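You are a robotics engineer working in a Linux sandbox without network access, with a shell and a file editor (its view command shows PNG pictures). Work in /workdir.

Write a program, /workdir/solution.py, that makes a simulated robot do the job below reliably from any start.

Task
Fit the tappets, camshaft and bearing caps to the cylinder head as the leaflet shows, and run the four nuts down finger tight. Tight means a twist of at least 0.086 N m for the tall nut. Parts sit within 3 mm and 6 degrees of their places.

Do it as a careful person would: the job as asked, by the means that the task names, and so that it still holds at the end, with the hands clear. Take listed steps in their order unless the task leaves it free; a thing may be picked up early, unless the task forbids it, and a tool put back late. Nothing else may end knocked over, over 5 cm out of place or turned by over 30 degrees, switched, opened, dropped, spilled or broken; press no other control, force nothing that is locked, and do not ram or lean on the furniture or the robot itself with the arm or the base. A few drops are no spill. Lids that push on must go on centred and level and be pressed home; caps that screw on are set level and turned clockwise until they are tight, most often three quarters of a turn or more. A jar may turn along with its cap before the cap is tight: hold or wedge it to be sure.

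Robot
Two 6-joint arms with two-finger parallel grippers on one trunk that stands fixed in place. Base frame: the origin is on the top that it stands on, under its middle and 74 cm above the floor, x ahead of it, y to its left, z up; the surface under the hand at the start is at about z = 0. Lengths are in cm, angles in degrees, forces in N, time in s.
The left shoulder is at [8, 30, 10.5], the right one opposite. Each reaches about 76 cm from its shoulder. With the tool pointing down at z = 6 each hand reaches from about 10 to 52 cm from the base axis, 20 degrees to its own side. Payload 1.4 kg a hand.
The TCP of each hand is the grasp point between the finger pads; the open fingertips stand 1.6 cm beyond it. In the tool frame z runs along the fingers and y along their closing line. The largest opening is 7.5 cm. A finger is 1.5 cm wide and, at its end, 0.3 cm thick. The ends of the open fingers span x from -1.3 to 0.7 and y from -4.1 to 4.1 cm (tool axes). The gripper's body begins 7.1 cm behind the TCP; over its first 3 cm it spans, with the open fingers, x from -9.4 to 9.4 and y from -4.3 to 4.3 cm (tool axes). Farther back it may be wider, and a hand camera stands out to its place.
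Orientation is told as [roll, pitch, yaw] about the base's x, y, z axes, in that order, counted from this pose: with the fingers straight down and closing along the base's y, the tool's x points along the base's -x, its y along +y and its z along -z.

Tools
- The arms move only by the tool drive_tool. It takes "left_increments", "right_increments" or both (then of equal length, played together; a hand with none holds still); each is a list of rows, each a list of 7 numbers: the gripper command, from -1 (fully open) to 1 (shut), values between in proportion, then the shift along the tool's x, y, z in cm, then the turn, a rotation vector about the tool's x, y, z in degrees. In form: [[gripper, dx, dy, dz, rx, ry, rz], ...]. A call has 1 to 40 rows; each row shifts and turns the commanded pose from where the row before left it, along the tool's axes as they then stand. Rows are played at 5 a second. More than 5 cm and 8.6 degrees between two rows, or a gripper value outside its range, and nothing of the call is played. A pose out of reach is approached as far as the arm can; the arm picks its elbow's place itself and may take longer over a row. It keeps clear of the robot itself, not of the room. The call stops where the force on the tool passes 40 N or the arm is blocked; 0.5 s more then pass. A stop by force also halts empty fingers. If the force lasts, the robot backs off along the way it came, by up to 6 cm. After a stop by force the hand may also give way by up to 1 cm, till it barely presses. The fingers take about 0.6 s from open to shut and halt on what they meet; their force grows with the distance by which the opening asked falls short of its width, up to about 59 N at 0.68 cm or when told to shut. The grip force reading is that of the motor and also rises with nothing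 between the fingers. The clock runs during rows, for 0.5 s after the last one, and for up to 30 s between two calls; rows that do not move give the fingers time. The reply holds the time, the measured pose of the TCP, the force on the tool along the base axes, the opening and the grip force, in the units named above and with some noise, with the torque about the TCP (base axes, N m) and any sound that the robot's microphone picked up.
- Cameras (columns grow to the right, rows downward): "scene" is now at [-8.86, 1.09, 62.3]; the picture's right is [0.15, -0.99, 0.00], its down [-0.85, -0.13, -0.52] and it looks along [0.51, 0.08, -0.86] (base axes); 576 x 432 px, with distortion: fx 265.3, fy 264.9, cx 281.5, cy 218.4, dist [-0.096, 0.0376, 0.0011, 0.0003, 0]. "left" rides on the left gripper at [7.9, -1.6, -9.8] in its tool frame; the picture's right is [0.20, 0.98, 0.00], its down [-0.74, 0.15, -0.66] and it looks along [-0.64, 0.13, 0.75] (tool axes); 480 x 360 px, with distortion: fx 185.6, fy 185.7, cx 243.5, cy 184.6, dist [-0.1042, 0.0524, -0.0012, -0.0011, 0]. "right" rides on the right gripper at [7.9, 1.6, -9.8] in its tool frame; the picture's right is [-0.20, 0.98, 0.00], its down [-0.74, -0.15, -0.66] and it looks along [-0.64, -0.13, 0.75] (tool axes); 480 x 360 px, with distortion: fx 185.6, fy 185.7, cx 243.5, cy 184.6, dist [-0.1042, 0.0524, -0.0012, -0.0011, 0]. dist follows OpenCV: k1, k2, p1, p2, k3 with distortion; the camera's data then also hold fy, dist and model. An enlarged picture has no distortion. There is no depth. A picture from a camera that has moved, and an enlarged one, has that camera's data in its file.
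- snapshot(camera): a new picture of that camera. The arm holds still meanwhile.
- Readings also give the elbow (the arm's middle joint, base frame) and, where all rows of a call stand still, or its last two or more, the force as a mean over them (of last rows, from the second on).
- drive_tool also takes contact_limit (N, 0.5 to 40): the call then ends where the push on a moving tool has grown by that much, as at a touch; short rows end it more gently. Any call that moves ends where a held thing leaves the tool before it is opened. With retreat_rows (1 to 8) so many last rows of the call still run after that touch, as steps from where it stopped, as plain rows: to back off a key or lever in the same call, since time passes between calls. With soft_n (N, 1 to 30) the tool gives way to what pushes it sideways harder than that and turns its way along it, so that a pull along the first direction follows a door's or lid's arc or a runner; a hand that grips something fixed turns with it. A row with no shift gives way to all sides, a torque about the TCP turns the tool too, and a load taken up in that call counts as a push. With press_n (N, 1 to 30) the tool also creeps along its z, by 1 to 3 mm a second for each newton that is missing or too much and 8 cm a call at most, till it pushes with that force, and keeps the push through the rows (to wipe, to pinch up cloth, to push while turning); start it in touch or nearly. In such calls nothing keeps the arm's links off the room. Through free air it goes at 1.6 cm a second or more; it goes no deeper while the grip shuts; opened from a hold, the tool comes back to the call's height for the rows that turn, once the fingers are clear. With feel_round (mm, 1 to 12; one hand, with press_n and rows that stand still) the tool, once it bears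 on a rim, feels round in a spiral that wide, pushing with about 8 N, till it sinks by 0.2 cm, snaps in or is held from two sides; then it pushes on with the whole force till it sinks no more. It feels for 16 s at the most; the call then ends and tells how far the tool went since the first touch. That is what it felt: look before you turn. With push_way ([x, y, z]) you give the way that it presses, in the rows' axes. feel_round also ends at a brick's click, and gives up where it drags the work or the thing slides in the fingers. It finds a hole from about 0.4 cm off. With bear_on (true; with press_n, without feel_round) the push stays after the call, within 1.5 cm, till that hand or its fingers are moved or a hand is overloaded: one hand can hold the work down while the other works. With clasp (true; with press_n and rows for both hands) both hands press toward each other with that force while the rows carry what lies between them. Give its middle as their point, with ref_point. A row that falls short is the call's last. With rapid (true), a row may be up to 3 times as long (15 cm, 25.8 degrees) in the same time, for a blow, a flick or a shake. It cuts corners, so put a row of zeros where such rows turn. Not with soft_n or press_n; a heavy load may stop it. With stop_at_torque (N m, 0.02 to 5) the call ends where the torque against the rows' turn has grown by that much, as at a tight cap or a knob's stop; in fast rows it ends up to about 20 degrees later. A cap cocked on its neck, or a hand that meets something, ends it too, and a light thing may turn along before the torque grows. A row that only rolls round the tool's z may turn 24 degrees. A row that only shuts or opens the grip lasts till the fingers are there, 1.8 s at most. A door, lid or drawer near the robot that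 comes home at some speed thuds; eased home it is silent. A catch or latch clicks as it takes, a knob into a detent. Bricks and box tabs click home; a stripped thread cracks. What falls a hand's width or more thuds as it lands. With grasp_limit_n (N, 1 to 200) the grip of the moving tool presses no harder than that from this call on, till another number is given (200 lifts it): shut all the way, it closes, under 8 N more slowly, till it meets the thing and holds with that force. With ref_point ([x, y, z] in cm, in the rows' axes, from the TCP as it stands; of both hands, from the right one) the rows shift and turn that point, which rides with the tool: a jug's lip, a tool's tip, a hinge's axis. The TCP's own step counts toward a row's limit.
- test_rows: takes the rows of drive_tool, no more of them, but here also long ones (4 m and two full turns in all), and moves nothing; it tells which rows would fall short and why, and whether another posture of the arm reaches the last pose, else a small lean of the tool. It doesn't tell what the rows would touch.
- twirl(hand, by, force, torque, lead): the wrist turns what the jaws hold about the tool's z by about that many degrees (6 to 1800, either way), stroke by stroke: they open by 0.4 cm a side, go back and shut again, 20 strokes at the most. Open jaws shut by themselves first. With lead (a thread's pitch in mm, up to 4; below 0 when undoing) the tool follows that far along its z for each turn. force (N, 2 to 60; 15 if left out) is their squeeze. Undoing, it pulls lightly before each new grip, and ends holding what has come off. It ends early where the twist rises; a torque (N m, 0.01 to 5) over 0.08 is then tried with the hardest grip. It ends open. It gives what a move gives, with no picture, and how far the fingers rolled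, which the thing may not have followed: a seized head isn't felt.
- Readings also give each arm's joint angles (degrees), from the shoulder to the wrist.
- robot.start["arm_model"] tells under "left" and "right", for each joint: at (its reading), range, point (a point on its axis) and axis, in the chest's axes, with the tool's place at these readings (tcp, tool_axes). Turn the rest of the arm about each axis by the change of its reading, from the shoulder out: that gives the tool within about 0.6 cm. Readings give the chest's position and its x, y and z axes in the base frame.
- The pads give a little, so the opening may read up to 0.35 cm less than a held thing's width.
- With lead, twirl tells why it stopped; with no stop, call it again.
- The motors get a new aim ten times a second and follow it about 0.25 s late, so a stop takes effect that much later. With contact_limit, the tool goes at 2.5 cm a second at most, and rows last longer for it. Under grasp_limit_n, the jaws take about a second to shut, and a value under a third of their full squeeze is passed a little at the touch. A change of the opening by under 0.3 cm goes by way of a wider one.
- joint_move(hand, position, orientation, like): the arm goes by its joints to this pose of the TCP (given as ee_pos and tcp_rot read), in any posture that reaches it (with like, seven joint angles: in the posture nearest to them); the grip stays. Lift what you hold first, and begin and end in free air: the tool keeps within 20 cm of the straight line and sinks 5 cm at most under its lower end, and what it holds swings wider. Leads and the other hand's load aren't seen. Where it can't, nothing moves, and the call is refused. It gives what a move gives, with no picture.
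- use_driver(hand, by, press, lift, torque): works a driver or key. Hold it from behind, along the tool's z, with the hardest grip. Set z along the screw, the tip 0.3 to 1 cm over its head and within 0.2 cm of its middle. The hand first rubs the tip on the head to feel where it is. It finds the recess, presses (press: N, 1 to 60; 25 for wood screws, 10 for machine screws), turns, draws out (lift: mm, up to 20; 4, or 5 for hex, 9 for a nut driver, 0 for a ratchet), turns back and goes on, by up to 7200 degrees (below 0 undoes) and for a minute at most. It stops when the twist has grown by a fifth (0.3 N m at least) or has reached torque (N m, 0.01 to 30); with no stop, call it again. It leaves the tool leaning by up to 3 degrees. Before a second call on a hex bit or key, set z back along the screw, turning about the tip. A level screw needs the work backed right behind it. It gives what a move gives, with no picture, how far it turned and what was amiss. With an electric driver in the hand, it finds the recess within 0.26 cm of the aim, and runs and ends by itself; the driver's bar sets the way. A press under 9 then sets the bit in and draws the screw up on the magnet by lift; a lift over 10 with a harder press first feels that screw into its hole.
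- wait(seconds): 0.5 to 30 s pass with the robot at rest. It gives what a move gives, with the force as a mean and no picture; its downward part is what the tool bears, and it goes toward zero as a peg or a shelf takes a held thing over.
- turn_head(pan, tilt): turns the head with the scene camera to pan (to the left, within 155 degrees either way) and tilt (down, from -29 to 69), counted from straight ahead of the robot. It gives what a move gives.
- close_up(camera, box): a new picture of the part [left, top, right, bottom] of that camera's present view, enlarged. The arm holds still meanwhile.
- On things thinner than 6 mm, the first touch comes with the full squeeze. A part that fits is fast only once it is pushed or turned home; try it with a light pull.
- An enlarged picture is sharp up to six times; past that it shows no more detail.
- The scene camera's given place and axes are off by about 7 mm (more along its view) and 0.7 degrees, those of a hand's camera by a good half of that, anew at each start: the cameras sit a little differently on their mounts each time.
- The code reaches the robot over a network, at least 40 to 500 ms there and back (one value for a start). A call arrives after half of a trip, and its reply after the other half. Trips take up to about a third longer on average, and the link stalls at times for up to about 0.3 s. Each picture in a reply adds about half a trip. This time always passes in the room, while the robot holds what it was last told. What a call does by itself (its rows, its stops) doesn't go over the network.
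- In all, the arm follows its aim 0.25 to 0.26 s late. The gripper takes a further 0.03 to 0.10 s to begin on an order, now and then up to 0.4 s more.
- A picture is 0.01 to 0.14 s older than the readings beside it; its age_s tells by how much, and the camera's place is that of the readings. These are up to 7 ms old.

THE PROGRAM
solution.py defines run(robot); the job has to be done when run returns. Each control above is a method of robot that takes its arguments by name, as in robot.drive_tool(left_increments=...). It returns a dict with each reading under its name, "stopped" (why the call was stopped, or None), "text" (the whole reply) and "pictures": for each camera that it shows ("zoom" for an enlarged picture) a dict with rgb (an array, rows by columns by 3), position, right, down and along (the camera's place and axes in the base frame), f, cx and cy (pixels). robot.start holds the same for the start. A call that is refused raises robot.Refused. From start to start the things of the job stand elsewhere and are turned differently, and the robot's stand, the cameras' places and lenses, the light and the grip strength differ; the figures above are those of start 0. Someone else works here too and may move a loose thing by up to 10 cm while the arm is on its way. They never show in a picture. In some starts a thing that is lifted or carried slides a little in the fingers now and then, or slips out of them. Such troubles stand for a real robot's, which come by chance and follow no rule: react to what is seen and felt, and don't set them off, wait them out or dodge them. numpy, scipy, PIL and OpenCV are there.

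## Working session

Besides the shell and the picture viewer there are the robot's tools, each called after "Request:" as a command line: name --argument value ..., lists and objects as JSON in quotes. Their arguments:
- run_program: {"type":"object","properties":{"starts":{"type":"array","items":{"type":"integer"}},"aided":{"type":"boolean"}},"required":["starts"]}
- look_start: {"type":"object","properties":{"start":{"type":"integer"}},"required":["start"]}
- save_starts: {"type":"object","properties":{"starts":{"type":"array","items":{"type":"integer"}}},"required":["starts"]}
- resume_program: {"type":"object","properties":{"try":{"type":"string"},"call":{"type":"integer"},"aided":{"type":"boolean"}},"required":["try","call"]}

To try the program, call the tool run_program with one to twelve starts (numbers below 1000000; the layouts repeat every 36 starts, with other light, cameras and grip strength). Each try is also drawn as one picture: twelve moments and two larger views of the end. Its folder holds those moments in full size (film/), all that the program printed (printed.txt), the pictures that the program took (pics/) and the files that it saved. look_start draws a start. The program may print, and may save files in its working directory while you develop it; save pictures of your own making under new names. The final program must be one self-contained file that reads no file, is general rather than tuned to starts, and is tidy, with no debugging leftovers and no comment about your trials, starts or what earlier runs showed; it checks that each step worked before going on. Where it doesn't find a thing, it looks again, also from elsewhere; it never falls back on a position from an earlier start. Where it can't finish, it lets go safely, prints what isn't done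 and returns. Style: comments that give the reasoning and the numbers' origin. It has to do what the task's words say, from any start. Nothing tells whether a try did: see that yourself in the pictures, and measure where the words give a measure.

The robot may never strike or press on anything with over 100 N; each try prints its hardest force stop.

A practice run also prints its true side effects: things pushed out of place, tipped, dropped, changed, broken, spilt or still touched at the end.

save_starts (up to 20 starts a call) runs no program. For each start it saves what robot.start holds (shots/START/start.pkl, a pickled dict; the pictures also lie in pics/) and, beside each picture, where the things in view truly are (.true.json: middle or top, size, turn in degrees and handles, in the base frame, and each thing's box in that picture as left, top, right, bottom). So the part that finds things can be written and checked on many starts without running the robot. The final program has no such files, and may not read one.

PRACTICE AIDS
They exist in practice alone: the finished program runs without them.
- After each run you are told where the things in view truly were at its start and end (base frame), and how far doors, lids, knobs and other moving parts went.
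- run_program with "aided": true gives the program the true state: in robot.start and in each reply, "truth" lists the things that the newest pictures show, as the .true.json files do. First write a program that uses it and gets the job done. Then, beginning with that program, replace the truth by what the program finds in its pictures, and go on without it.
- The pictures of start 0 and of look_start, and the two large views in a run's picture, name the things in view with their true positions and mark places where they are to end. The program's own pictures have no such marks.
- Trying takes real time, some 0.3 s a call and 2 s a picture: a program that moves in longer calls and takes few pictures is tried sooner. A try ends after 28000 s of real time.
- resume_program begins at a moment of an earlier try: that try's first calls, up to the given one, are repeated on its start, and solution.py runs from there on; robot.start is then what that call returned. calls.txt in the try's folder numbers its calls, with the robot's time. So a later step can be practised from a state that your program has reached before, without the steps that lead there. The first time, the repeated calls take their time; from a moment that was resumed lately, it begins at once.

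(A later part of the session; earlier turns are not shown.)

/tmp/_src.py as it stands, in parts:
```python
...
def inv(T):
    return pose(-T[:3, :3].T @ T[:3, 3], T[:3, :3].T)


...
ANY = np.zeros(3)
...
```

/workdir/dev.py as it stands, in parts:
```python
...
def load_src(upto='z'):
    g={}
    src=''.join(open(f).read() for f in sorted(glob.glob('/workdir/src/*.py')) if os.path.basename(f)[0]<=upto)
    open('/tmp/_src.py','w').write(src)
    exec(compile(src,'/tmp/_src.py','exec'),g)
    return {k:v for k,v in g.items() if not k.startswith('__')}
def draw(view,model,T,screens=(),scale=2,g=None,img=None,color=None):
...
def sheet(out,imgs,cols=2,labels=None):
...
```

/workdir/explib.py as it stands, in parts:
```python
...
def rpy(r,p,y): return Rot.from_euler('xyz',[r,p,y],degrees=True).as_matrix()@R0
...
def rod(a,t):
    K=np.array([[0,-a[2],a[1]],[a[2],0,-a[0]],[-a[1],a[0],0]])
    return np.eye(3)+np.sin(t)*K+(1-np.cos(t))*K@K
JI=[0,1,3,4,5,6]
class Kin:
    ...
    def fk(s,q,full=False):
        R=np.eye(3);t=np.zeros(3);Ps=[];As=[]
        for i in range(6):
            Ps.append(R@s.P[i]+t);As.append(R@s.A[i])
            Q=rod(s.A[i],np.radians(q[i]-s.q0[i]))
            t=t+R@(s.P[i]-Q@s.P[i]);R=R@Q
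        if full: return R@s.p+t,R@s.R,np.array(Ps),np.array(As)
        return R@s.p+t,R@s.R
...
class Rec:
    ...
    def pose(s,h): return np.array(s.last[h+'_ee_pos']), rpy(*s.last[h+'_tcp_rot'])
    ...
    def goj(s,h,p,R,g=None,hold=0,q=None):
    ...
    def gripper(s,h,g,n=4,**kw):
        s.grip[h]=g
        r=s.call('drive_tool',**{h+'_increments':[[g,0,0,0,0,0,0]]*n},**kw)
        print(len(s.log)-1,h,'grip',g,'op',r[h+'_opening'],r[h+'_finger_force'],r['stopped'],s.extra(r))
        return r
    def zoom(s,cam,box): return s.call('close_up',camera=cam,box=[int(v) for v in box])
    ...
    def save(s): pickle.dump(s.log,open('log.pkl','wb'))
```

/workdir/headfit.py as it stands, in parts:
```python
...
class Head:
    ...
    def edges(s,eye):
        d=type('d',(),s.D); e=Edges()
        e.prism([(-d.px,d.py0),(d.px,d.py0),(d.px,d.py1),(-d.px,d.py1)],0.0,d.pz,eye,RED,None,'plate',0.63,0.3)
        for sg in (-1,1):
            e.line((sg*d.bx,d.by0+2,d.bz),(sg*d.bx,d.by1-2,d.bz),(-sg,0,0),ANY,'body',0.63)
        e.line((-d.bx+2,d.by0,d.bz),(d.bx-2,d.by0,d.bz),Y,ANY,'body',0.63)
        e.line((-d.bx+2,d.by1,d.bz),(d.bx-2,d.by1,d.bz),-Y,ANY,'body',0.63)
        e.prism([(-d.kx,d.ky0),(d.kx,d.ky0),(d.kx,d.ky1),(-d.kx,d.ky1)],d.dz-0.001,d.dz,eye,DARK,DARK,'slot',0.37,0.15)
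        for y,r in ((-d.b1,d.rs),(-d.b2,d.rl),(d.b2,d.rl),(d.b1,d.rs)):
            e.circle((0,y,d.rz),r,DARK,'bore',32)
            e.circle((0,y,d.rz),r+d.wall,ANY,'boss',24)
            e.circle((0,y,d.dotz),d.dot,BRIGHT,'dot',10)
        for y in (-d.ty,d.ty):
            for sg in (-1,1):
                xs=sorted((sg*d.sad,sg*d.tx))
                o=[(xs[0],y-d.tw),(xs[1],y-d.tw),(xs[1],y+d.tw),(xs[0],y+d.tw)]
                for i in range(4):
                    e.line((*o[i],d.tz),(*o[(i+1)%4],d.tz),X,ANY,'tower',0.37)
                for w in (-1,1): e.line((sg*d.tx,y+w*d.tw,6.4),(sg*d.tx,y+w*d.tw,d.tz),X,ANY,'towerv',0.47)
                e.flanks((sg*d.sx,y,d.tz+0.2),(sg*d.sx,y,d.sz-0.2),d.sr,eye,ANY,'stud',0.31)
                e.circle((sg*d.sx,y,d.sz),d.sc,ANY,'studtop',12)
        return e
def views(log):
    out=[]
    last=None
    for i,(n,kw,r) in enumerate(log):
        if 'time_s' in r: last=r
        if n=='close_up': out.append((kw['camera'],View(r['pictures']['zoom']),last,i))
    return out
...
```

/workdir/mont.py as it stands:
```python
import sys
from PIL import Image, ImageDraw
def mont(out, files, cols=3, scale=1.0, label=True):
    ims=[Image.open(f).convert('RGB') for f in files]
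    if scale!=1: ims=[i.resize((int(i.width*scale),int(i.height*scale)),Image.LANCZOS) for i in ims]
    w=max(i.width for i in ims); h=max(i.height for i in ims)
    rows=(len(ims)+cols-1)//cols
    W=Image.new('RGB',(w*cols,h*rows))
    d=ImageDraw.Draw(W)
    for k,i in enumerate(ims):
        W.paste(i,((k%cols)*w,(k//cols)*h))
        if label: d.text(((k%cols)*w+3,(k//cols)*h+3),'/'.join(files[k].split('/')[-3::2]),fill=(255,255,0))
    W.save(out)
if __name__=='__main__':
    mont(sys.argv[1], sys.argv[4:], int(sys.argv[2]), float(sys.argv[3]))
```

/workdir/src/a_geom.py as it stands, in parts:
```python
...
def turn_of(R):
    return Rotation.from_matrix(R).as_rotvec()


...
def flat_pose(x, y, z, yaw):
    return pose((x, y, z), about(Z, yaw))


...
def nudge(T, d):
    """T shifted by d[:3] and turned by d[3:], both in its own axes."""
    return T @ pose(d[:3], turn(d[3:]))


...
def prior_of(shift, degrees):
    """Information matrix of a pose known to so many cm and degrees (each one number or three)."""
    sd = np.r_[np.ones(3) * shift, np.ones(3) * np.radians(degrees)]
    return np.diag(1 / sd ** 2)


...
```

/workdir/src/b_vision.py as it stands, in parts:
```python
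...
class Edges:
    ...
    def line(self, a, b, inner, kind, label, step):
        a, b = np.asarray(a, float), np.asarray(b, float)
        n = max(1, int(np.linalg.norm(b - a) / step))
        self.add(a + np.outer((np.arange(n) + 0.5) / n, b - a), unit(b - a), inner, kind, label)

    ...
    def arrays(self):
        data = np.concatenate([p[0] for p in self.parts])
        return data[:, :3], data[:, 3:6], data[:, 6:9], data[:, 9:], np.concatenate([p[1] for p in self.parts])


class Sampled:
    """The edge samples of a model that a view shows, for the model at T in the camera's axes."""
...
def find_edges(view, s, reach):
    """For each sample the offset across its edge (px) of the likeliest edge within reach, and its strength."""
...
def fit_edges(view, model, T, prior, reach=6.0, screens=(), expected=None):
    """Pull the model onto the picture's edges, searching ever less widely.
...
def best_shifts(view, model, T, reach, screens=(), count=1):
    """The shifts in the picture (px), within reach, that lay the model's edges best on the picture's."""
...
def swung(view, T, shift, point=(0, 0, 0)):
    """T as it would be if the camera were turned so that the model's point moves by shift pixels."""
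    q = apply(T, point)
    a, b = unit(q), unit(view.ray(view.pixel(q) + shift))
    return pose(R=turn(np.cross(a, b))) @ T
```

View /workdir/v/a.png

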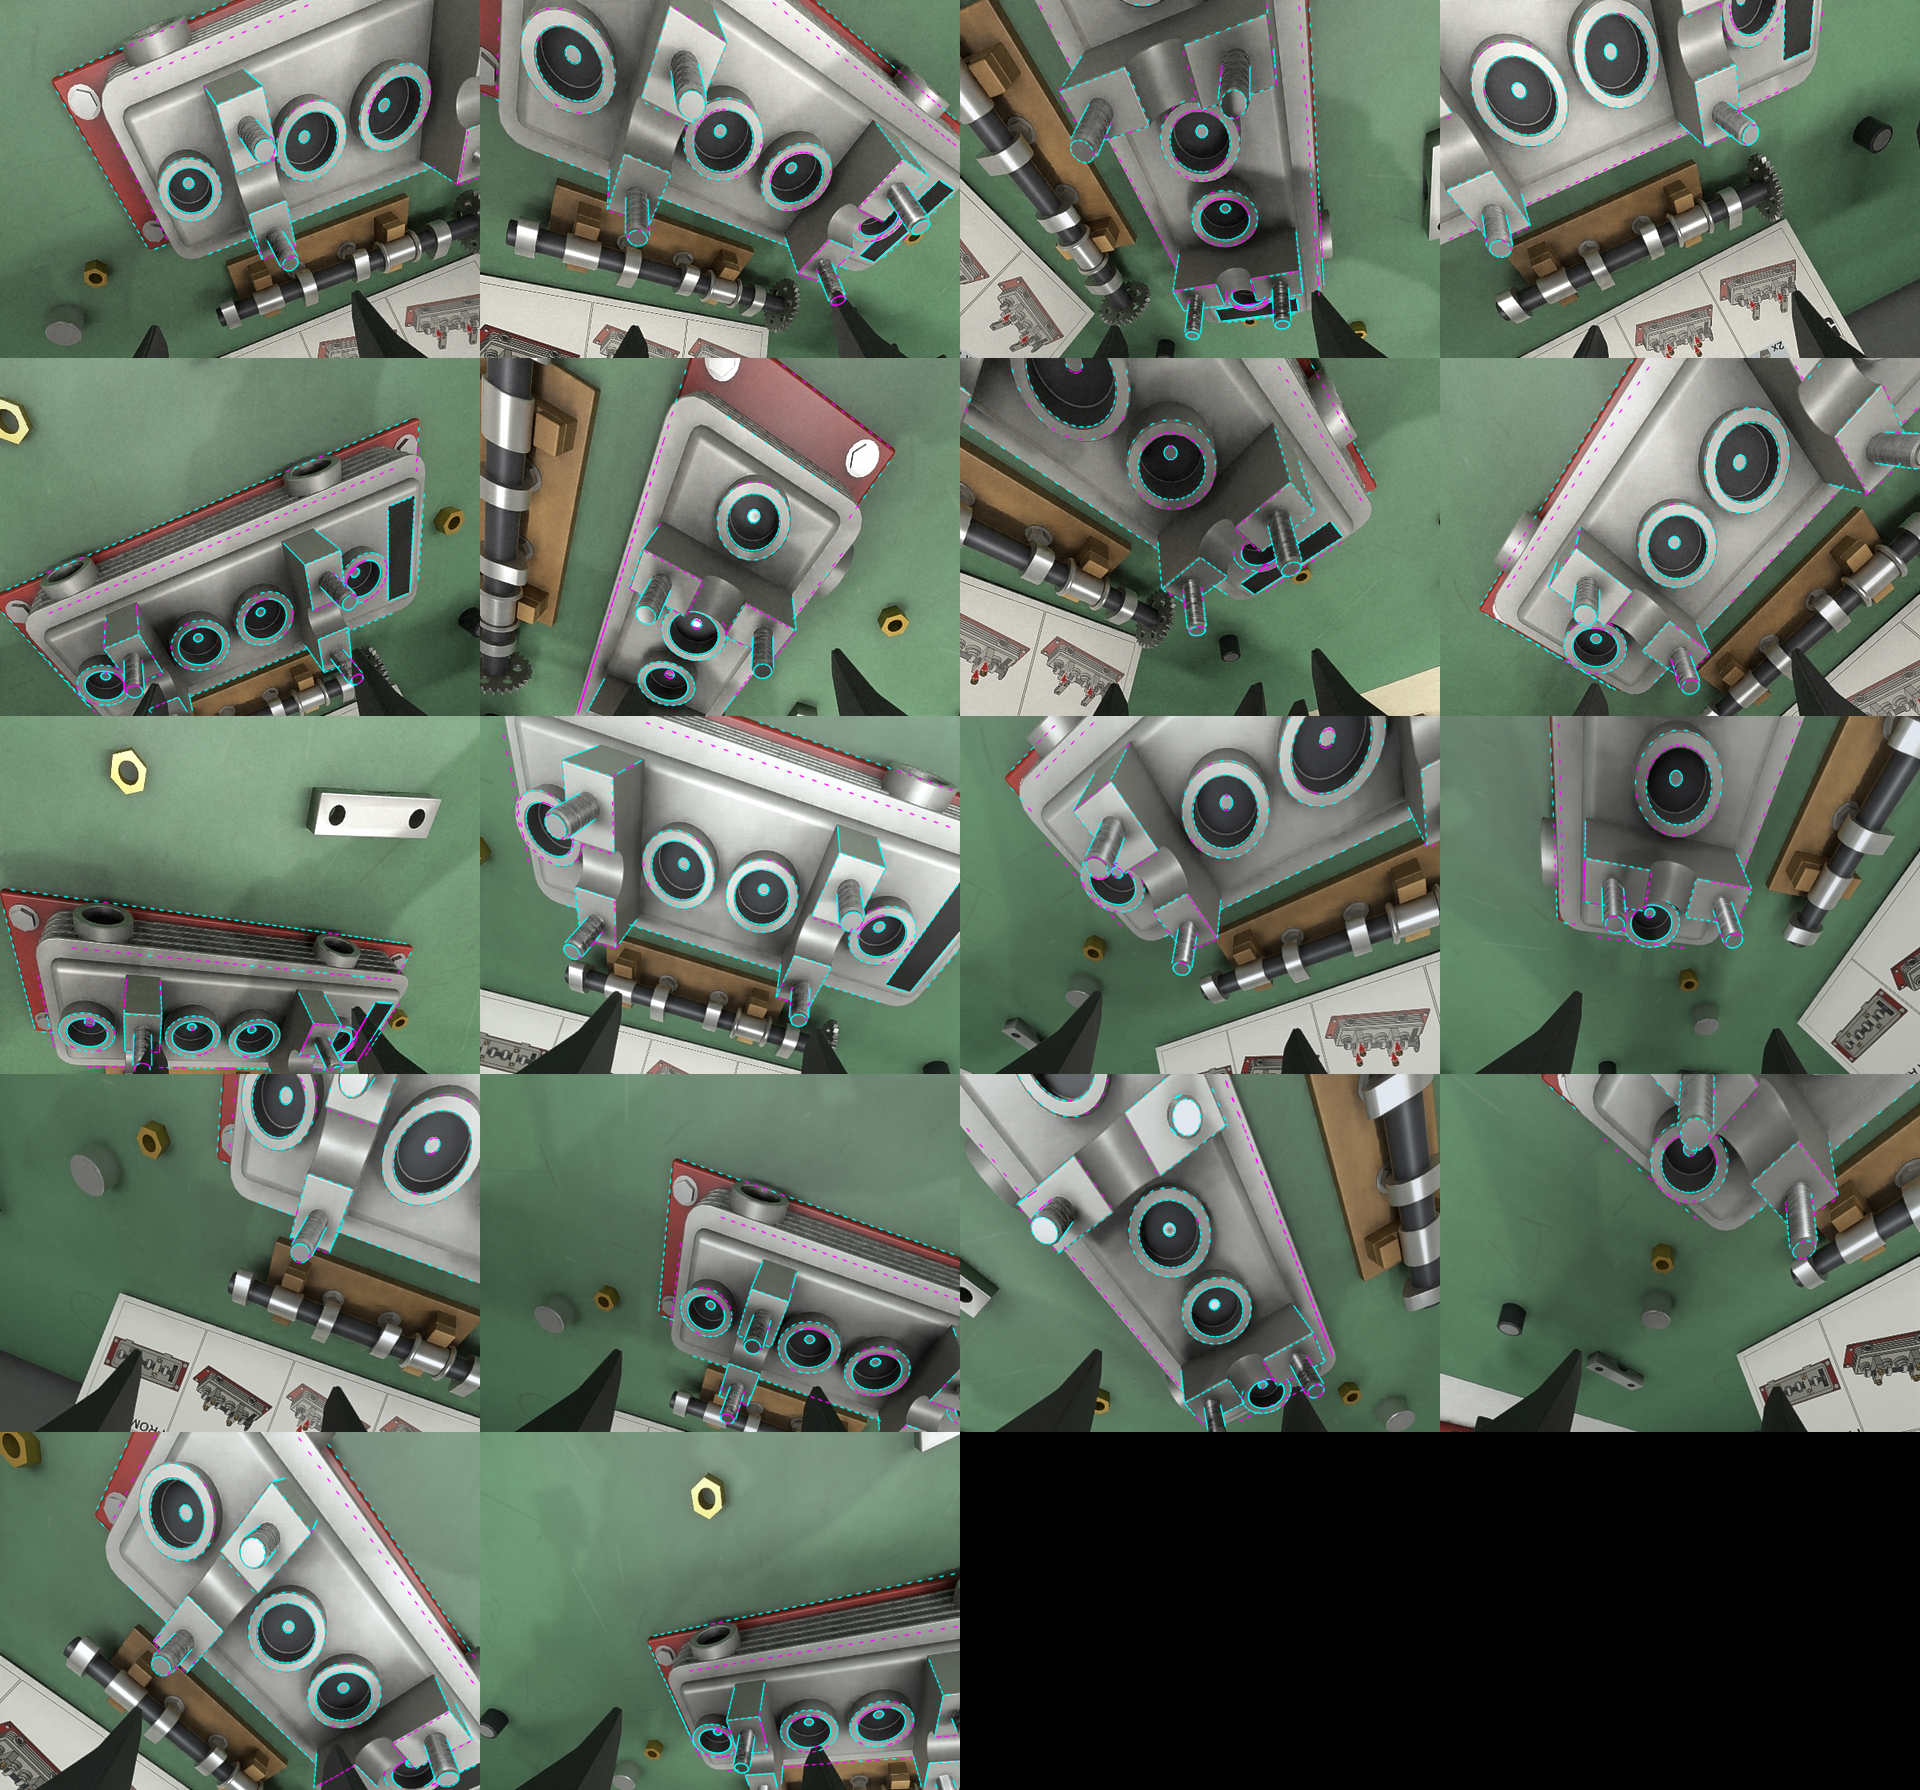

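```bash
cd /workdir; cat > parfit.py <<'EOF'
from dev import *
G=load_src('b'); globals().update(G)
def refine(cls,D,free,obs,reaches=(8,5,3,2.5,2.5),verbose=True,posew=None):
    """obs: list of [view,T,screens]; refines D[free] and each T"""
    D=dict(D); nf=len(free)
    for reach in reaches:
        m=cls(D); A=np.zeros((nf,nf)); b=np.zeros(nf); keep=[]; stats={}
        ms=[cls({**D,k:D[k]+1e-5}) for k in free]
        for o in obs:
            v,T,scr=o[:3]; eye=inv(T)[:3,3]
            P0=m.edges(eye).arrays()[0]
            s=Sampled(v,m,T,scr)
            if len(s.points)<8: keep.append(None); continue
            idx=[int(np.argmin(np.abs(P0-p).sum(1))) for p in s.points]
            Jp=np.zeros((len(idx),nf))
            for j,mm in enumerate(ms):
                P1=mm.edges(eye).arrays()[0]
                if len(P1)!=len(P0): continue
                Jp[:,j]=(((P1-P0)[idx]/1e-5)*s.jacobian[:,:3]).sum(1)
            off,found=find_edges(v,s,reach)
            w=found**2/(1+(off/(0.35*reach))**2)**2
            J=s.jacobian; Hh=J.T@(w[:,None]*J)+(o[3] if len(o)>3 else prior_of(1,3)); B=J.T@(w[:,None]*Jp); g=J.T@(w*off)
            Hi=np.linalg.inv(Hh)
            A+=Jp.T@(w[:,None]*Jp)-B.T@Hi@B; b+=Jp.T@(w*off)-B.T@Hi@g
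            keep.append((Hi,B,g))
            for l,f_,o_ in zip(s.labels,found,off): stats.setdefault(l,[]).append((f_,o_))
        d=np.linalg.solve(A+np.eye(nf)/0.3**2,b)
        for k,x in zip(free,d): D[k]+=x
        for o,kk in zip(obs,keep):
            if kk: o[1]=nudge(o[1],kk[0]@(kk[2]-kk[1]@d))
    if verbose:
        sd=np.sqrt(np.diag(np.linalg.inv(A+np.eye(nf)/0.3**2)))
        print(', '.join(f'{k}={D[k]:.3f}({s:.3f})' for k,s in zip(free,sd)))
        for l,a in stats.items():
            a=np.array(a); ok=a[:,0]>0.3
            print(f'  {l:14s} n={len(a)} found={ok.mean():.2f} str={a[:,0].mean():.2f} med={np.median(a[ok,1]) if ok.any() else 0:.2f} mad={np.median(np.abs(a[ok,1])) if ok.any() else 0:.2f}')
    return D
EOF
python3 - <<'EOF'
import re
s=open('/workdir/headfit.py').read()
s=s.replace("bx=5.3,","bx0=-5.8,bx=5.3,").replace("e.line((sg*d.bx,d.by0+2,d.bz),(sg*d.bx,d.by1-2,d.bz),(-sg,0,0),ANY,'body',0.63)","xx=d.bx if sg>0 else d.bx0\n            e.line((xx,d.by0+2,d.bz),(xx,d.by1-2,d.bz),(-sg,0,0),ANY,'body%d'%sg,0.63)")
s=s.replace("[(-d.px,d.py0),(d.px,d.py0),(d.px,d.py1),(-d.px,d.py1)],0.0,","[(d.px0,d.py0),(d.px,d.py0),(d.px,d.py1),(d.px0,d.py1)],d.pz0,").replace("px=6.0,","px=6.0,px0=-6.0,pz0=0.0,")
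s=s.replace("[(-d.kx,d.ky0),(d.kx,d.ky0),(d.kx,d.ky1),(-d.kx,d.ky1)]","[(d.kx0,d.ky0),(d.kx,d.ky0),(d.kx,d.ky1),(d.kx0,d.ky1)]").replace("kx=3.5,","kx=3.5,kx0=-3.5,")
open('/workdir/headfit.py','w').write(s)
EOF
cat > hf2.py <<'EOF'
from parfit import *
from headfit import Head, D, views
L=pickle.load(open('runs/004_start0/log.pkl','rb'))
Ts=pickle.load(open('/tmp/T004.pkl','rb'))
obs=[[v,T,()] for (cam,v,last,i),T in zip([x for x in views(L) if x[0]!='scene'],Ts)]
L2=views(pickle.load(open('runs/003_start0/log.pkl','rb')))
H=flat_pose(30.95,5.3,0,0)
for cam,v,_,i in [x for x in L2 if x[0]=='scene'][:2]:
    T=inv(v.read)@H; m=Head(D)
    T=swung(v,T,best_shifts(v,m,T,30)[0][1]); f=fit_edges(v,m,T,prior_of(1,1),12); print(f.score); obs.append([v,f.T,()])
free=[k for k in D if k not in ('ty','tz','br')]
D2=refine(Head,D,free,obs,(12,8,8,5,3,2.5,2.5,2.5))
m=Head(D2)
sheet('v/a.png',[draw(obs[i][0],m,obs[i][1],g=G) for i in (0,1,9,-1)],2)
pickle.dump((D2,[o[1] for o in obs]),open('/tmp/D2.pkl','wb'))
print(obs[-1][0].read@obs[-1][1])
EOF
python3 hf2.py
```

```text
0.8776366129916984
0.8786653226501194
px=5.992(0.033), px0=-5.994(0.010), pz0=0.207(0.030), py0=-15.008(0.019), py1=17.492(0.028), pz=0.708(0.044), bx0=-5.564(0.005), bx=5.595(0.010), by0=-12.386(0.011), by1=15.195(0.019), bz=5.093(0.015), kx=3.484(0.023), kx0=-3.484(0.015), ky0=12.112(0.015), ky1=13.882(0.019), dz=6.088(0.024), rz=7.375(0.008), rl=1.495(0.002), rs=1.239(0.003), wall=0.503(0.003), b2=2.395(0.002), b1=9.606(0.005), dot=0.297(0.003), dotz=6.093(0.012), tx=4.077(0.004), tw=1.071(0.002), sad=1.160(0.004), sx=2.800(0.003), sr=0.495(0.002), sz=13.059(0.009), sc=0.398(0.003)
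  plate          n=712 found=0.91 str=0.70 med=0.00 mad=0.08
  body-1         n=399 found=1.00 str=0.86 med=-0.06 mad=0.20
  body1          n=453 found=0.98 str=0.83 med=-0.01 mad=0.09
  body           n=249 found=0.96 str=0.80 med=-0.03 mad=0.15
  bore           n=1888 found=1.00 str=0.90 med=0.05 mad=0.20
  boss           n=1361 found=0.98 str=0.77 med=-0.05 mad=0.35
  dot            n=562 found=0.97 str=0.86 med=0.02 mad=0.11
  tower          n=1236 found=0.99 str=0.79 med=0.02 mad=0.25
  towerv         n=571 found=0.99 str=0.70 med=-0.02 mad=0.26
  stud           n=851 found=1.00 str=0.76 med=-0.01 mad=0.17
  studtop        n=610 found=0.98 str=0.72 med=0.04 mad=0.25
  slot crease    n=164 found=0.88 str=0.81 med=0.01 mad=0.06
  slot           n=324 found=0.92 str=0.84 med=0.02 mad=0.07
[[ 1.   -0.01 -0.   30.62]
 [ 0.01  1.   -0.01  6.13]
 [ 0.    0.01  1.    0.64]
 [ 0.    0.    0.    1.  ]]
```

View /workdir/v/a.png

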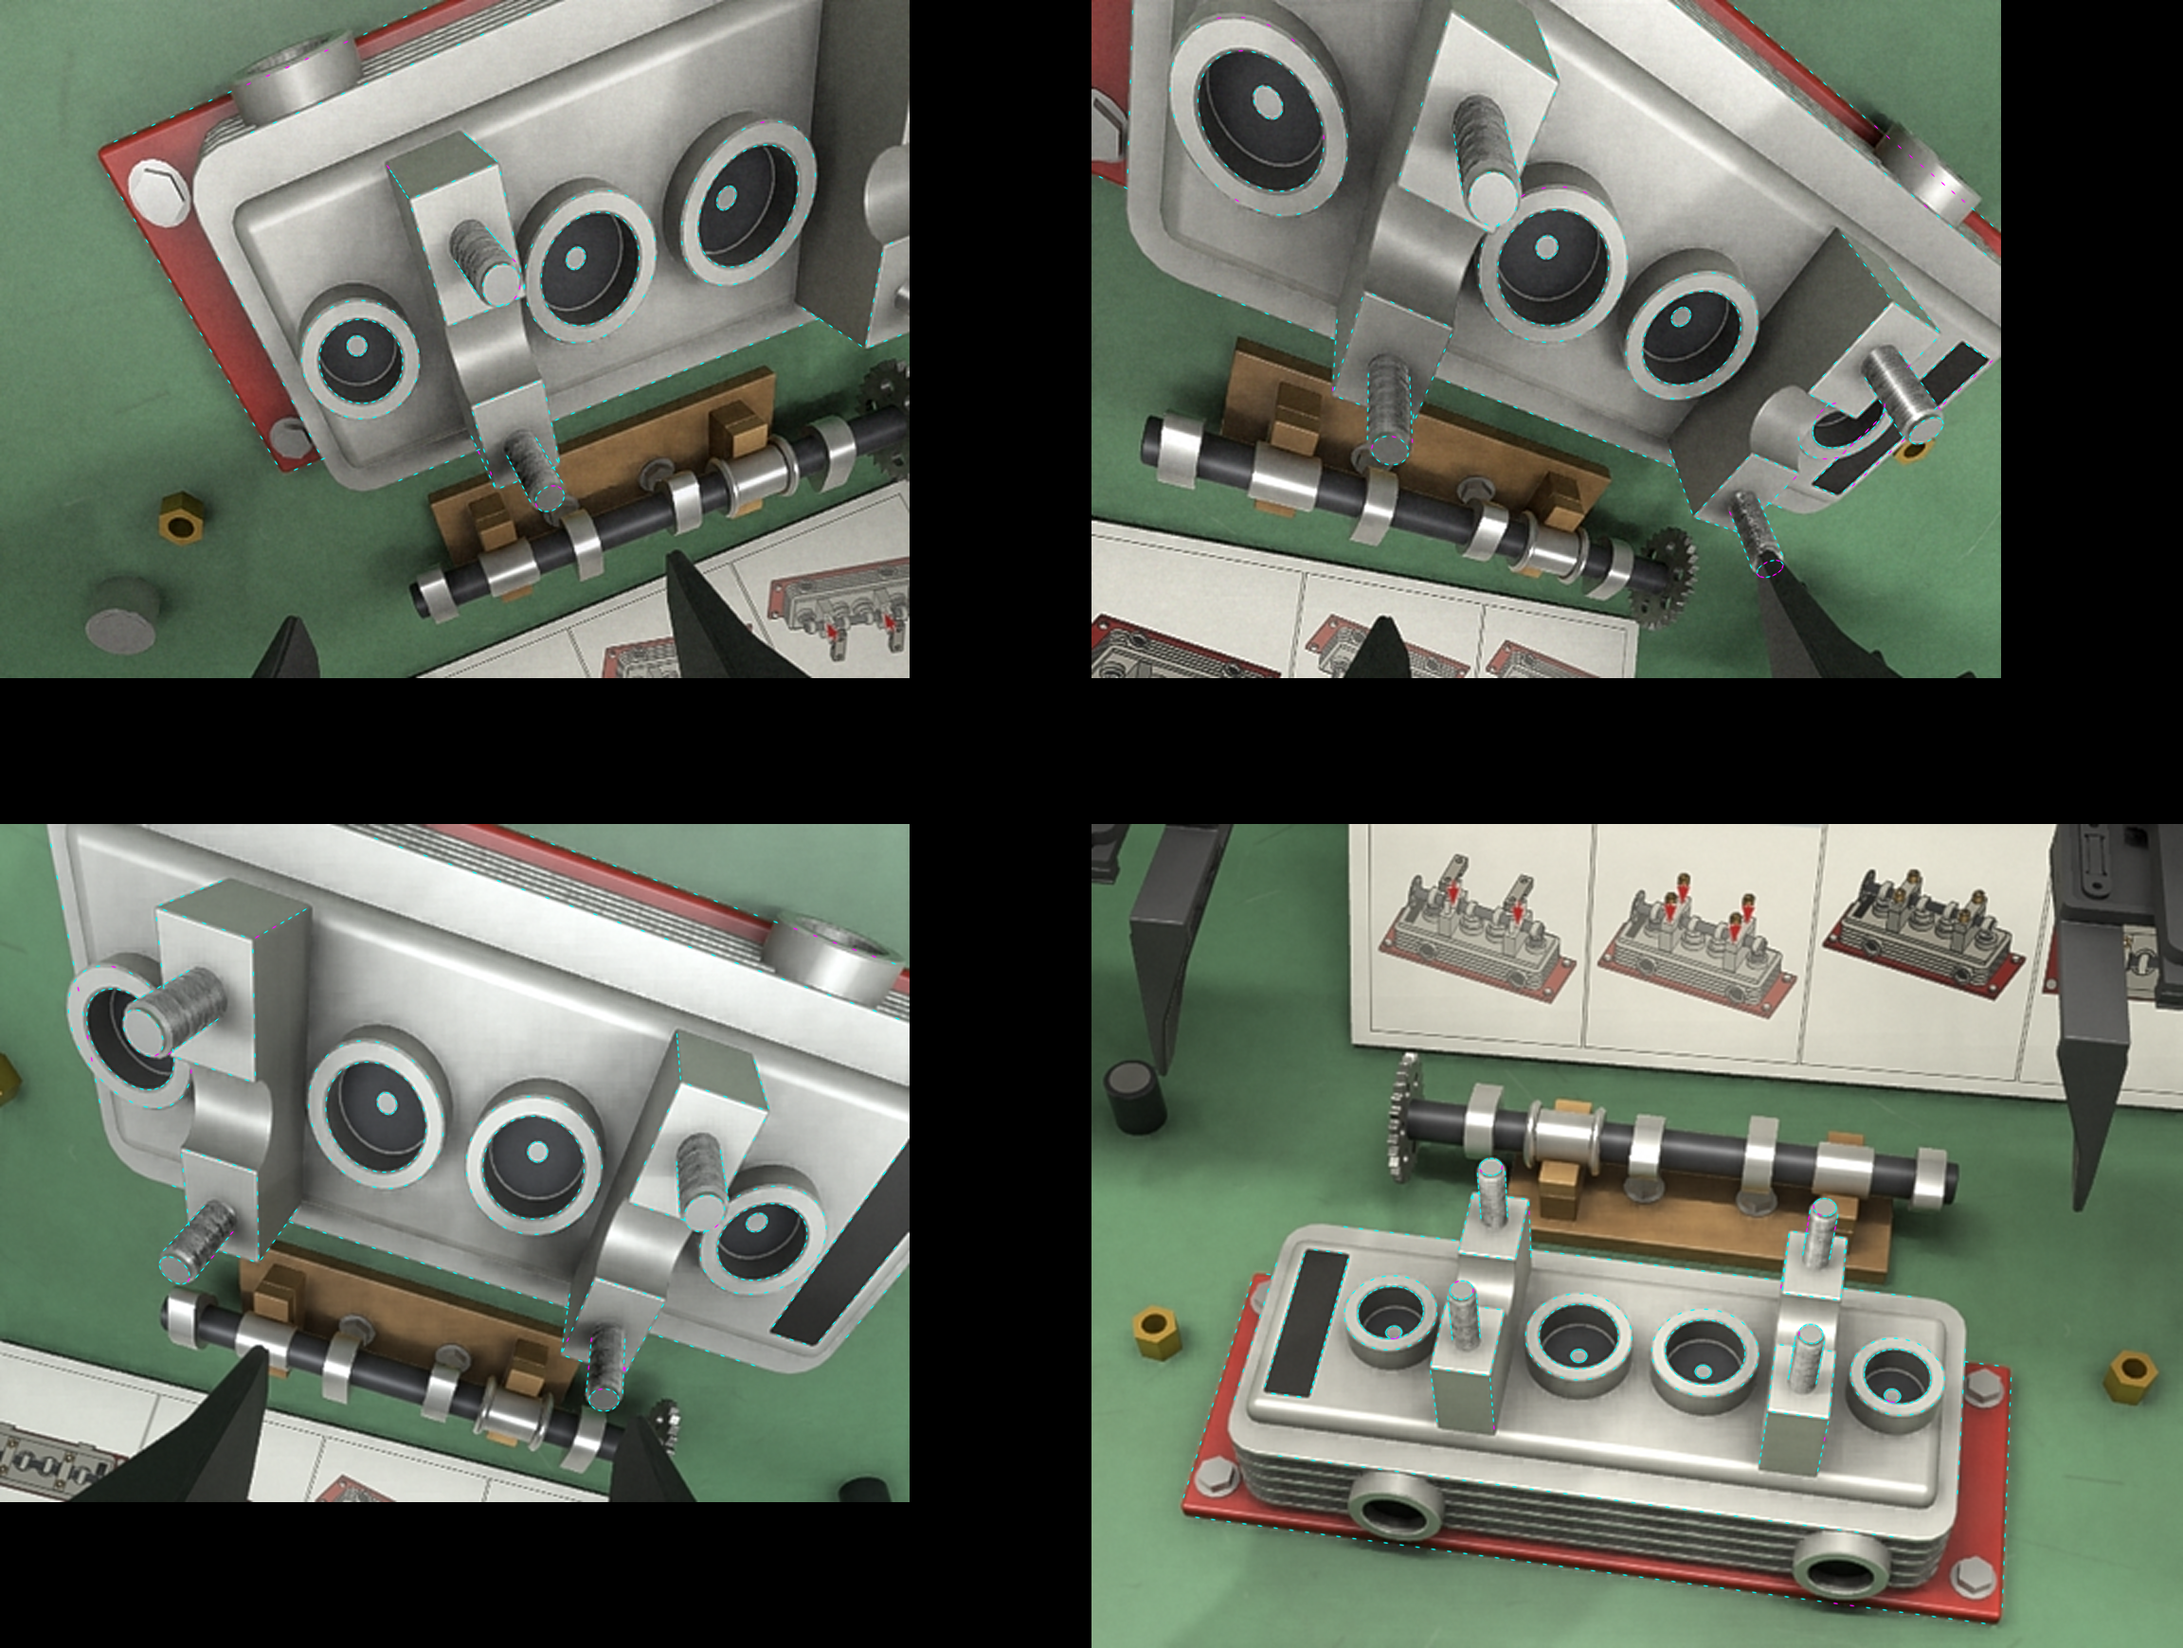

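```bash
cd /workdir; cat > cal0.py <<'EOF'
from parfit import *
from headfit import Head, D, views
from explib import Kin, JI, rpy
from scipy.optimize import least_squares
L=pickle.load(open('runs/004_start0/log.pkl','rb'))
D2,Ts=pickle.load(open('/tmp/D2.pkl','rb'))
V=[x for x in views(L) if x[0]!='scene']
H=flat_pose(30.95,5.3,-0.08,0)
for hand in ('right','left'):
    k=Kin(L[0][2],hand); data=[]
    for (cam,v,last,i),T in zip(V,Ts):
        if cam!=hand: continue
        q=np.array(last[hand+'_joint angles'])[JI]
        tool=pose(last[hand+'_ee_pos'],rpy(*last[hand+'_tcp_rot']))
        M=inv(tool)@v.read
        C=H@inv(T)
        tt=C@inv(M); g=gap(tool,tt)
        print(hand,q,'tool err(tool axes)',g[:3],np.degrees(g[3:]),' base',tt[:3,3]-tool[:3,3],np.degrees(turn_of(tt[:3,:3]@tool[:3,:3].T)), 'F',last[hand+'_contact_force'])
        data.append((q,v.read,M,T))
    print(np.mean([d[2] for d in data],0).round(4).tolist())
    def model(x,q,read,M):
        a=pose(*k.fk(q)); b=pose(*k.fk(q+x[:6]))
        return b@inv(a)@nudge(read,np.r_[x[6:9],np.radians(x[9:12])])
    def res(x,raw=False):
        r=[];HH=flat_pose(30.95+x[12],5.3+x[13],-0.08,x[14])
        for q,read,M,T in data:
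            g=gap(model(x,q,read,M)@inv(M),HH@inv(T)@inv(M)); r.append(np.r_[g[:3],np.degrees(g[3:])])
        if raw: return np.array(r)
        return np.r_[(np.array(r)/[.05,.05,.05,.2,.2,.2]).ravel(),x[:6]/3,x[6:9]/0.25,x[9:12]/0.3,x[12:15]/[0.1,0.1,0.3]]
    s=least_squares(res,np.zeros(15)); print('dq',s.x[:6],'mount',s.x[6:12],'head',s.x[12:]); print(res(s.x,True))
EOF
python3 cal0.py
```

```text
right [41.  17.5 68.5 78.6 89.1 41.2] tool err(tool axes) [ 0.38 -0.72  0.24] [0.49 1.9  5.14]  base [-0.32 -0.66 -0.44] [ 0.46  2.84 -4.7 ] F [-0.7, -1.0, -0.9]
right [50.2 29.9 51.2 78.9 89.5  5.6] tool err(tool axes) [ 1.04 -0.56  0.32] [-0.75  2.11  5.12]  base [-0.23 -1.   -0.68] [ 0.1   3.36 -4.47] F [-7.9, -9.6, -7.2]
right [ 58.9  30.   51.   79.8  90.9 -31. ] tool err(tool axes) [1.45 0.16 0.48] [-1.81  1.34  5.07]  base [-0.04 -1.25 -0.88] [-0.43  3.17 -4.54] F [-3.8, -5.4, -5.9]
right [45.  28.2 52.8 71.6 88.  44.2] tool err(tool axes) [ 0.57 -0.74  0.35] [0.72 2.08 4.7 ]  base [-0.38 -0.55 -0.74] [ 0.57  3.62 -3.67] F [-1.2, 0.6, -1.2]
right [54.4 23.3 61.5 78.8 88.3 55.2] tool err(tool axes) [ 0.22 -0.92  0.37] [1.05 1.94 5.11]  base [-0.15 -0.79 -0.62] [-0.34  3.17 -4.56] F [6.2, 7.9, 5.2]
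right [ 58.1  20.6  69.9  81.8  90.8 -76.4] tool err(tool axes) [1.06 0.9  0.58] [-2.14 -0.26  5.22]  base [ 0.15 -1.32 -0.71] [-0.88  2.27 -5.1 ] F [-0.5, -2.0, -1.7]
right [57.7 30.3 52.6 67.5 90.5 -3.6] tool err(tool axes) [ 1.43 -0.22  0.36] [-1.13  2.42  4.48]  base [-0.3  -1.05 -1.01] [-0.42  3.9  -3.43] F [-5.2, -9.3, -7.0]
right [42.8 21.3 70.6 76.  88.6 73.2] tool err(tool axes) [-0.01 -0.61  0.35] [1.36 1.41 4.82]  base [-0.24 -0.47 -0.47] [ 0.18  2.65 -4.47] F [7.5, 6.8, 5.6]
right [60.4 20.2 66.3 79.3 88.7 31.5] tool err(tool axes) [ 0.73 -0.88  0.36] [0.3  2.32 5.25]  base [-0.16 -1.01 -0.63] [-0.87  3.02 -4.81] F [-2.5, -5.3, -5.8]
[[-0.2035, -0.7375, -0.6439, 7.89], [0.9791, -0.1536, -0.1335, 1.6539], [-0.0004, -0.6576, 0.7534, -9.7542], [0.0, 0.0, 0.0, 1.0]]
dq [-0.99  0.06  1.54  0.4  -0.94  4.69] mount [-0.26 -0.07 -0.31  0.11  0.    0.17] head [-0.06  0.14 -0.85]
[[-0.05 -0.03 -0.14 -0.1  -0.24  0.14]
 [-0.02 -0.07 -0.04 -0.01 -0.07  0.14]
 [ 0.05 -0.    0.08  0.06 -0.06  0.14]
 [ 0.11  0.08 -0.02  0.01 -0.   -0.33]
 [-0.09 -0.07  0.04 -0.02  0.04  0.08]
 [-0.02  0.    0.03  0.16 -0.02  0.28]
 [ 0.04  0.12  0.04 -0.06  0.36 -0.46]
 [ 0.05  0.05 -0.07 -0.21 -0.05 -0.2 ]
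 [-0.07 -0.09  0.06  0.08  0.07  0.24]]
left [36.9 11.1 77.7 76.9 89.  37.2] tool err(tool axes) [-0.04  0.63 -0.04] [-1.25  0.62 -1.89]  base [ 0.04  0.63 -0.06] [0.88 0.94 1.96] F [-4.5, 4.8, -4.7]
left [46.6 21.  64.5 74.2 89.6  2.4] tool err(tool axes) [0.26 0.6  0.01] [-0.87  1.52 -1.87]  base [ 0.24  0.59 -0.11] [1.22 1.   2.02] F [0.6, 1.7, 0.5]
left [ 56.5  19.7  65.4  75.   91.3 -33.7] tool err(tool axes) [0.41 0.31 0.07] [-0.06  1.98 -1.8 ]  base [ 0.33  0.39 -0.12] [1.57 0.49 2.12] F [1.7, -0.4, 1.3]
left [41.4 19.6 65.  68.6 88.1 40.4] tool err(tool axes) [0.17 0.56 0.12] [-1.32  0.77 -1.43]  base [-0.08  0.48 -0.34] [0.85 1.23 1.46] F [-0.9, -0.1, -1.9]
left [50.6 16.  71.6 75.9 88.3 51.2] tool err(tool axes) [-0.17  0.73  0.13] [-1.51  0.44 -1.85]  base [ 0.2   0.68 -0.27] [1.2  0.91 1.9 ] F [6.3, -6.5, 6.4]
left [ 55.1  12.4  81.1  78.9  90.7 -79.1] tool err(tool axes) [ 0.35  0.01 -0.01] [ 0.89  1.45 -1.95]  base [0.26 0.24 0.  ] [ 1.48 -0.17  2.11] F [-0.6, 3.1, -3.4]
left [55.1 20.6 66.8 63.  90.6 -6.1] tool err(tool axes) [0.48 0.55 0.11] [-0.7   1.73 -1.57]  base [ 0.31  0.6  -0.3 ] [1.33 0.94 1.81] F [-4.8, 7.9, -7.0]
left [38.5 15.  78.6 73.7 88.6 68.3] tool err(tool axes) [-0.1   0.52  0.05] [-1.18 -0.   -1.56]  base [-0.15  0.49 -0.15] [0.78 0.83 1.59] F [4.0, -4.2, 1.5]
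left [57.4 11.5 77.2 77.2 88.5 29. ] tool err(tool axes) [0.02 0.75 0.11] [-1.53  1.06 -1.96]  base [ 0.36  0.63 -0.21] [1.63 0.65 2.05] F [4.0, -5.0, 3.5]
[[0.2021, -0.7387, -0.643, 7.9023], [0.9794, 0.1519, 0.1333, -1.611], [-0.0008, -0.6567, 0.7541, -9.7743], [0.0, 0.0, 0.0, 1.0]]
dq [-0.06  0.31  0.29  0.6   0.87  1.73] mount [ 0.33  0.3  -0.14  0.36  0.12 -0.05] head [-0.11  0.07  0.16]
[[-0.04  0.02 -0.1   0.15 -0.16 -0.12]
 [-0.02  0.04 -0.04  0.02  0.   -0.11]
 [-0.02 -0.03  0.05 -0.02  0.15 -0.08]
 [ 0.12 -0.11 -0.01  0.08  0.04  0.36]
 [-0.09  0.07  0.03 -0.06  0.   -0.06]
 [-0.03 -0.04  0.   -0.13 -0.01 -0.23]
 [ 0.06  0.04  0.05 -0.01  0.09  0.18]
 [ 0.08 -0.05 -0.07  0.23  0.    0.22]
 [-0.06  0.08  0.07 -0.21  0.07 -0.18]]
```

```bash
cd /workdir; cat > e3.py <<'EOF'
def look_at(b,cam,p,half,pic):
    R=np.array([pic['right'],pic['down'],pic['along']]); q=R@(np.array(p)-pic['position'])
    x=q[:2]/q[2]; r2=x@x; d=pic['dist']; x=x*(1+d[0]*r2+d[1]*r2*r2)
    u=x*pic['f']+[pic['cx'],pic['cy']]; H,W=pic['rgb'].shape[:2]
    u=np.clip(u,[half,half*.75],[W-half,H-half*.75])
    return b.zoom(cam,[u[0]-half,u[1]-half*.75,u[0]+half,u[1]+half*.75])
def run(robot):
    b=Rec(robot); sc=robot.start['pictures']['scene']
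    try:
        for h,sg in (('right',1),('left',-1)):
            b.goj(h,[22,-sg*20,8],rpy(0,0,sg*30))
            for g in (-1,0,0.9):
                b.gripper(h,g)
                b.zoom(h,[150,110,350,260]); b.zoom(h,[195,130,305,212])
            b.gripper(h,-1)
            b.goj(h,[25,-sg*25,12],rpy(0,0,0))
        h='right'
        b.goj('left',[30,35,14],rpy(0,0,0))
        for p,R in [([18,-5,10],rpy(0,0,0)),([18,-5,10],rpy(0,0,90)),([18,-5,10],rpy(0,0,150)),([30,-8,25],rpy(0,-40,90)),([28,0,30],rpy(0,-90,90)),([28,0,30],rod([0,1,0],np.pi/2)@rpy(0,-90,90)),([28,0,30],rod([0,1,0],-np.pi/2)@rpy(0,-90,90))]:
            if b.goj(h,p,R) is None: continue
            look_at(b,'scene',np.array(p)-R[:,2]*5,70 if p[2]<20 else 100,sc)
        b.gripper(h,1)
        look_at(b,'scene',np.array(p)-R[:,2]*5,100,sc)
    finally:
        b.save()
EOF
cat explib.py e3.py > solution.py
```

```text
(no output)
```

Request:
run_program --starts '[0]' --aided true

```text
start 0: the program ran to its end; ended at 53 s after 39 calls; force stops 0; side effects: none; picture: runs/005_start0/film.png
truly, at the start (base frame, cm): small black tappet middle [30.5, -31.6, 1.3], turned 115.0 degrees; large bright tappet middle [40.4, -19.7, 1.3], turned 8.0 degrees; small black tappet middle [45.5, 30.3, 1.3], turned -165.0 degrees; bearing cap middle [16.4, 13.5, 0.9], turned 9.0 degrees; bearing cap middle [44.7, -34.1, 0.9], turned -100.0 degrees; camshaft middle [44.0, 5.7, 3.7], turned -90.0 degrees; tall nut middle [33.2, 26.0, 0.7], turned 112.0 degrees; tall nut middle [21.5, 31.1, 0.7], turned -91.0 degrees; tall nut middle [37.2, -14.6, 0.7], turned -3.0 degrees; tall nut middle [17.3, -1.7, 0.7], turned 81.0 degrees; leaflet middle [61.8, 1.2, 13.3], turned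 -87.0 degrees
truly, at the end (base frame, cm): small black tappet middle [30.5, -31.6, 1.3], turned 115.0 degrees; large bright tappet middle [40.4, -19.7, 1.3], turned 8.0 degrees; large bright tappet middle [22.6, 41.3, 1.3], turned -161.0 degrees; small black tappet middle [45.5, 30.3, 1.3], turned -165.0 degrees; bearing cap middle [16.4, 13.5, 0.9], turned 9.0 degrees; bearing cap middle [44.7, -34.1, 0.9], turned -100.0 degrees; camshaft middle [44.0, 5.7, 3.7], turned -90.0 degrees; tall nut middle [33.2, 26.0, 0.7], turned 112.0 degrees; tall nut middle [21.5, 31.1, 0.7], turned -91.0 degrees; tall nut middle [37.2, -14.6, 0.7], turned -3.0 degrees; tall nut middle [17.3, -1.7, 0.7], turned 81.0 degrees; leaflet middle [61.8, 1.2, 13.3], turned -87.0 degrees
1 right go [ 22. -20.   8.] err [0.22 0.   0.09] [ 0.2   0.46 -0.3 ] F [4.1, 1.3, 2.7] op 7.49 0.0 None dt 1.8 t 2.3 []
2 right grip -1 op 7.49 0.0 None []
5 right grip 0 op 3.81 0.0 None []
8 right grip 0.9 op 0.38 0.0 None []
11 right grip -1 op 7.49 0.0 None []
12 right go [ 25. -25.  12.] err [-0.33 -0.01 -0.43] [-0.1  0.1  0.8] F [-3.4, 1.3, -3.4] op 7.49 0.0 None dt 1.9 t 14.3 []
13 left go [22. 20.  8.] err [ 0.15 -0.01  0.2 ] [-0.43  0.25  0.3 ] F [3.1, -0.3, 2.7] op 7.49 0.1 None dt 1.9 t 16.8 []
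14 left grip -1 op 7.49 0.0 None []
17 left grip 0 op 3.81 0.2 None []
20 left grip 0.9 op 0.38 0.0 None []
23 left grip -1 op 7.49 0.1 None []
24 left go [25. 25. 12.] err [-0.23 -0.17 -0.56] [ 0.1 -0.2 -1.4] F [-3.9, -0.4, -2.8] op 7.49 0.0 None dt 1.3 t 29.0 []
25 left go [30. 35. 14.] err [ 0.09 -0.12  0.3 ] [ 0.  -0.3  0.8] F [-5.3, -1.8, -3.6] op 7.49 0.0 None dt 1.5 t 30.8 []
26 right go [18. -5. 10.] err [ 0.14 -0.42  0.25] [ 0.   0.4 -0.5] F [-0.4, -1.3, 0.2] op 7.49 0.0 None dt 2.4 t 33.4 []
28 right go [18. -5. 10.] err [ 0.29  0.24 -0.06] [-0.  -0.3 -0.9] F [-3.2, -8.3, -3.3] op 7.49 0.1 None dt 2.7 t 37.2 []
30 right go [18. -5. 10.] err [ 0.25  0.36 -0.15] [-0.19 -0.12 -0.1 ] F [3.0, 6.9, 2.7] op 7.49 0.1 None dt 2.0 t 40.1 []
32 right go [30. -8. 25.] err [-0.03  0.15 -0.55] [-0.4   0.15  1.13] F [-3.1, -0.8, -4.7] op 7.49 0.1 None dt 2.2 t 43.5 []
34 right go [28.  0. 30.] err [ 0.21 -0.05  0.66] [ 0.27 -0.12 -1.  ] F [3.6, 2.3, 2.5] op 7.49 0.0 None dt 1.6 t 46.4 []
36 right go [28.  0. 30.] err [-0.35 -0.13  0.34] [ 0.5 -0.8  0.5] F [-1.1, -0.3, 3.6] op 7.49 0.0 None dt 2.7 t 50.2 []
UNREACHABLE right [28.  0. 30.] [ 37.21   6.97 112.27 150.76 -37.2   90.  ] 0.0006883767416241192
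38 right grip 1 op 0.0 44.4 None []
```

```bash
cd /workdir; d=$(ls -d runs/* | tail -1); cut -c1-150 $d/printed.txt | grep -v ' go '; f=($d/pics/*_zoom.png); python3 mont.py v/a.png 4 1 ${f[@]:0:12}; python3 mont.py v/b.png 3 1.1 ${f[@]:12}
```

```text
2 right grip -1 op 7.49 0.0 None []
5 right grip 0 op 3.81 0.0 None []
8 right grip 0.9 op 0.38 0.0 None []
11 right grip -1 op 7.49 0.0 None []
14 left grip -1 op 7.49 0.0 None []
17 left grip 0 op 3.81 0.2 None []
20 left grip 0.9 op 0.38 0.0 None []
23 left grip -1 op 7.49 0.1 None []
UNREACHABLE right [28.  0. 30.] [ 37.21   6.97 112.27 150.76 -37.2   90.  ] 0.0006883767416241192
38 right grip 1 op 0.0 44.4 None []
```

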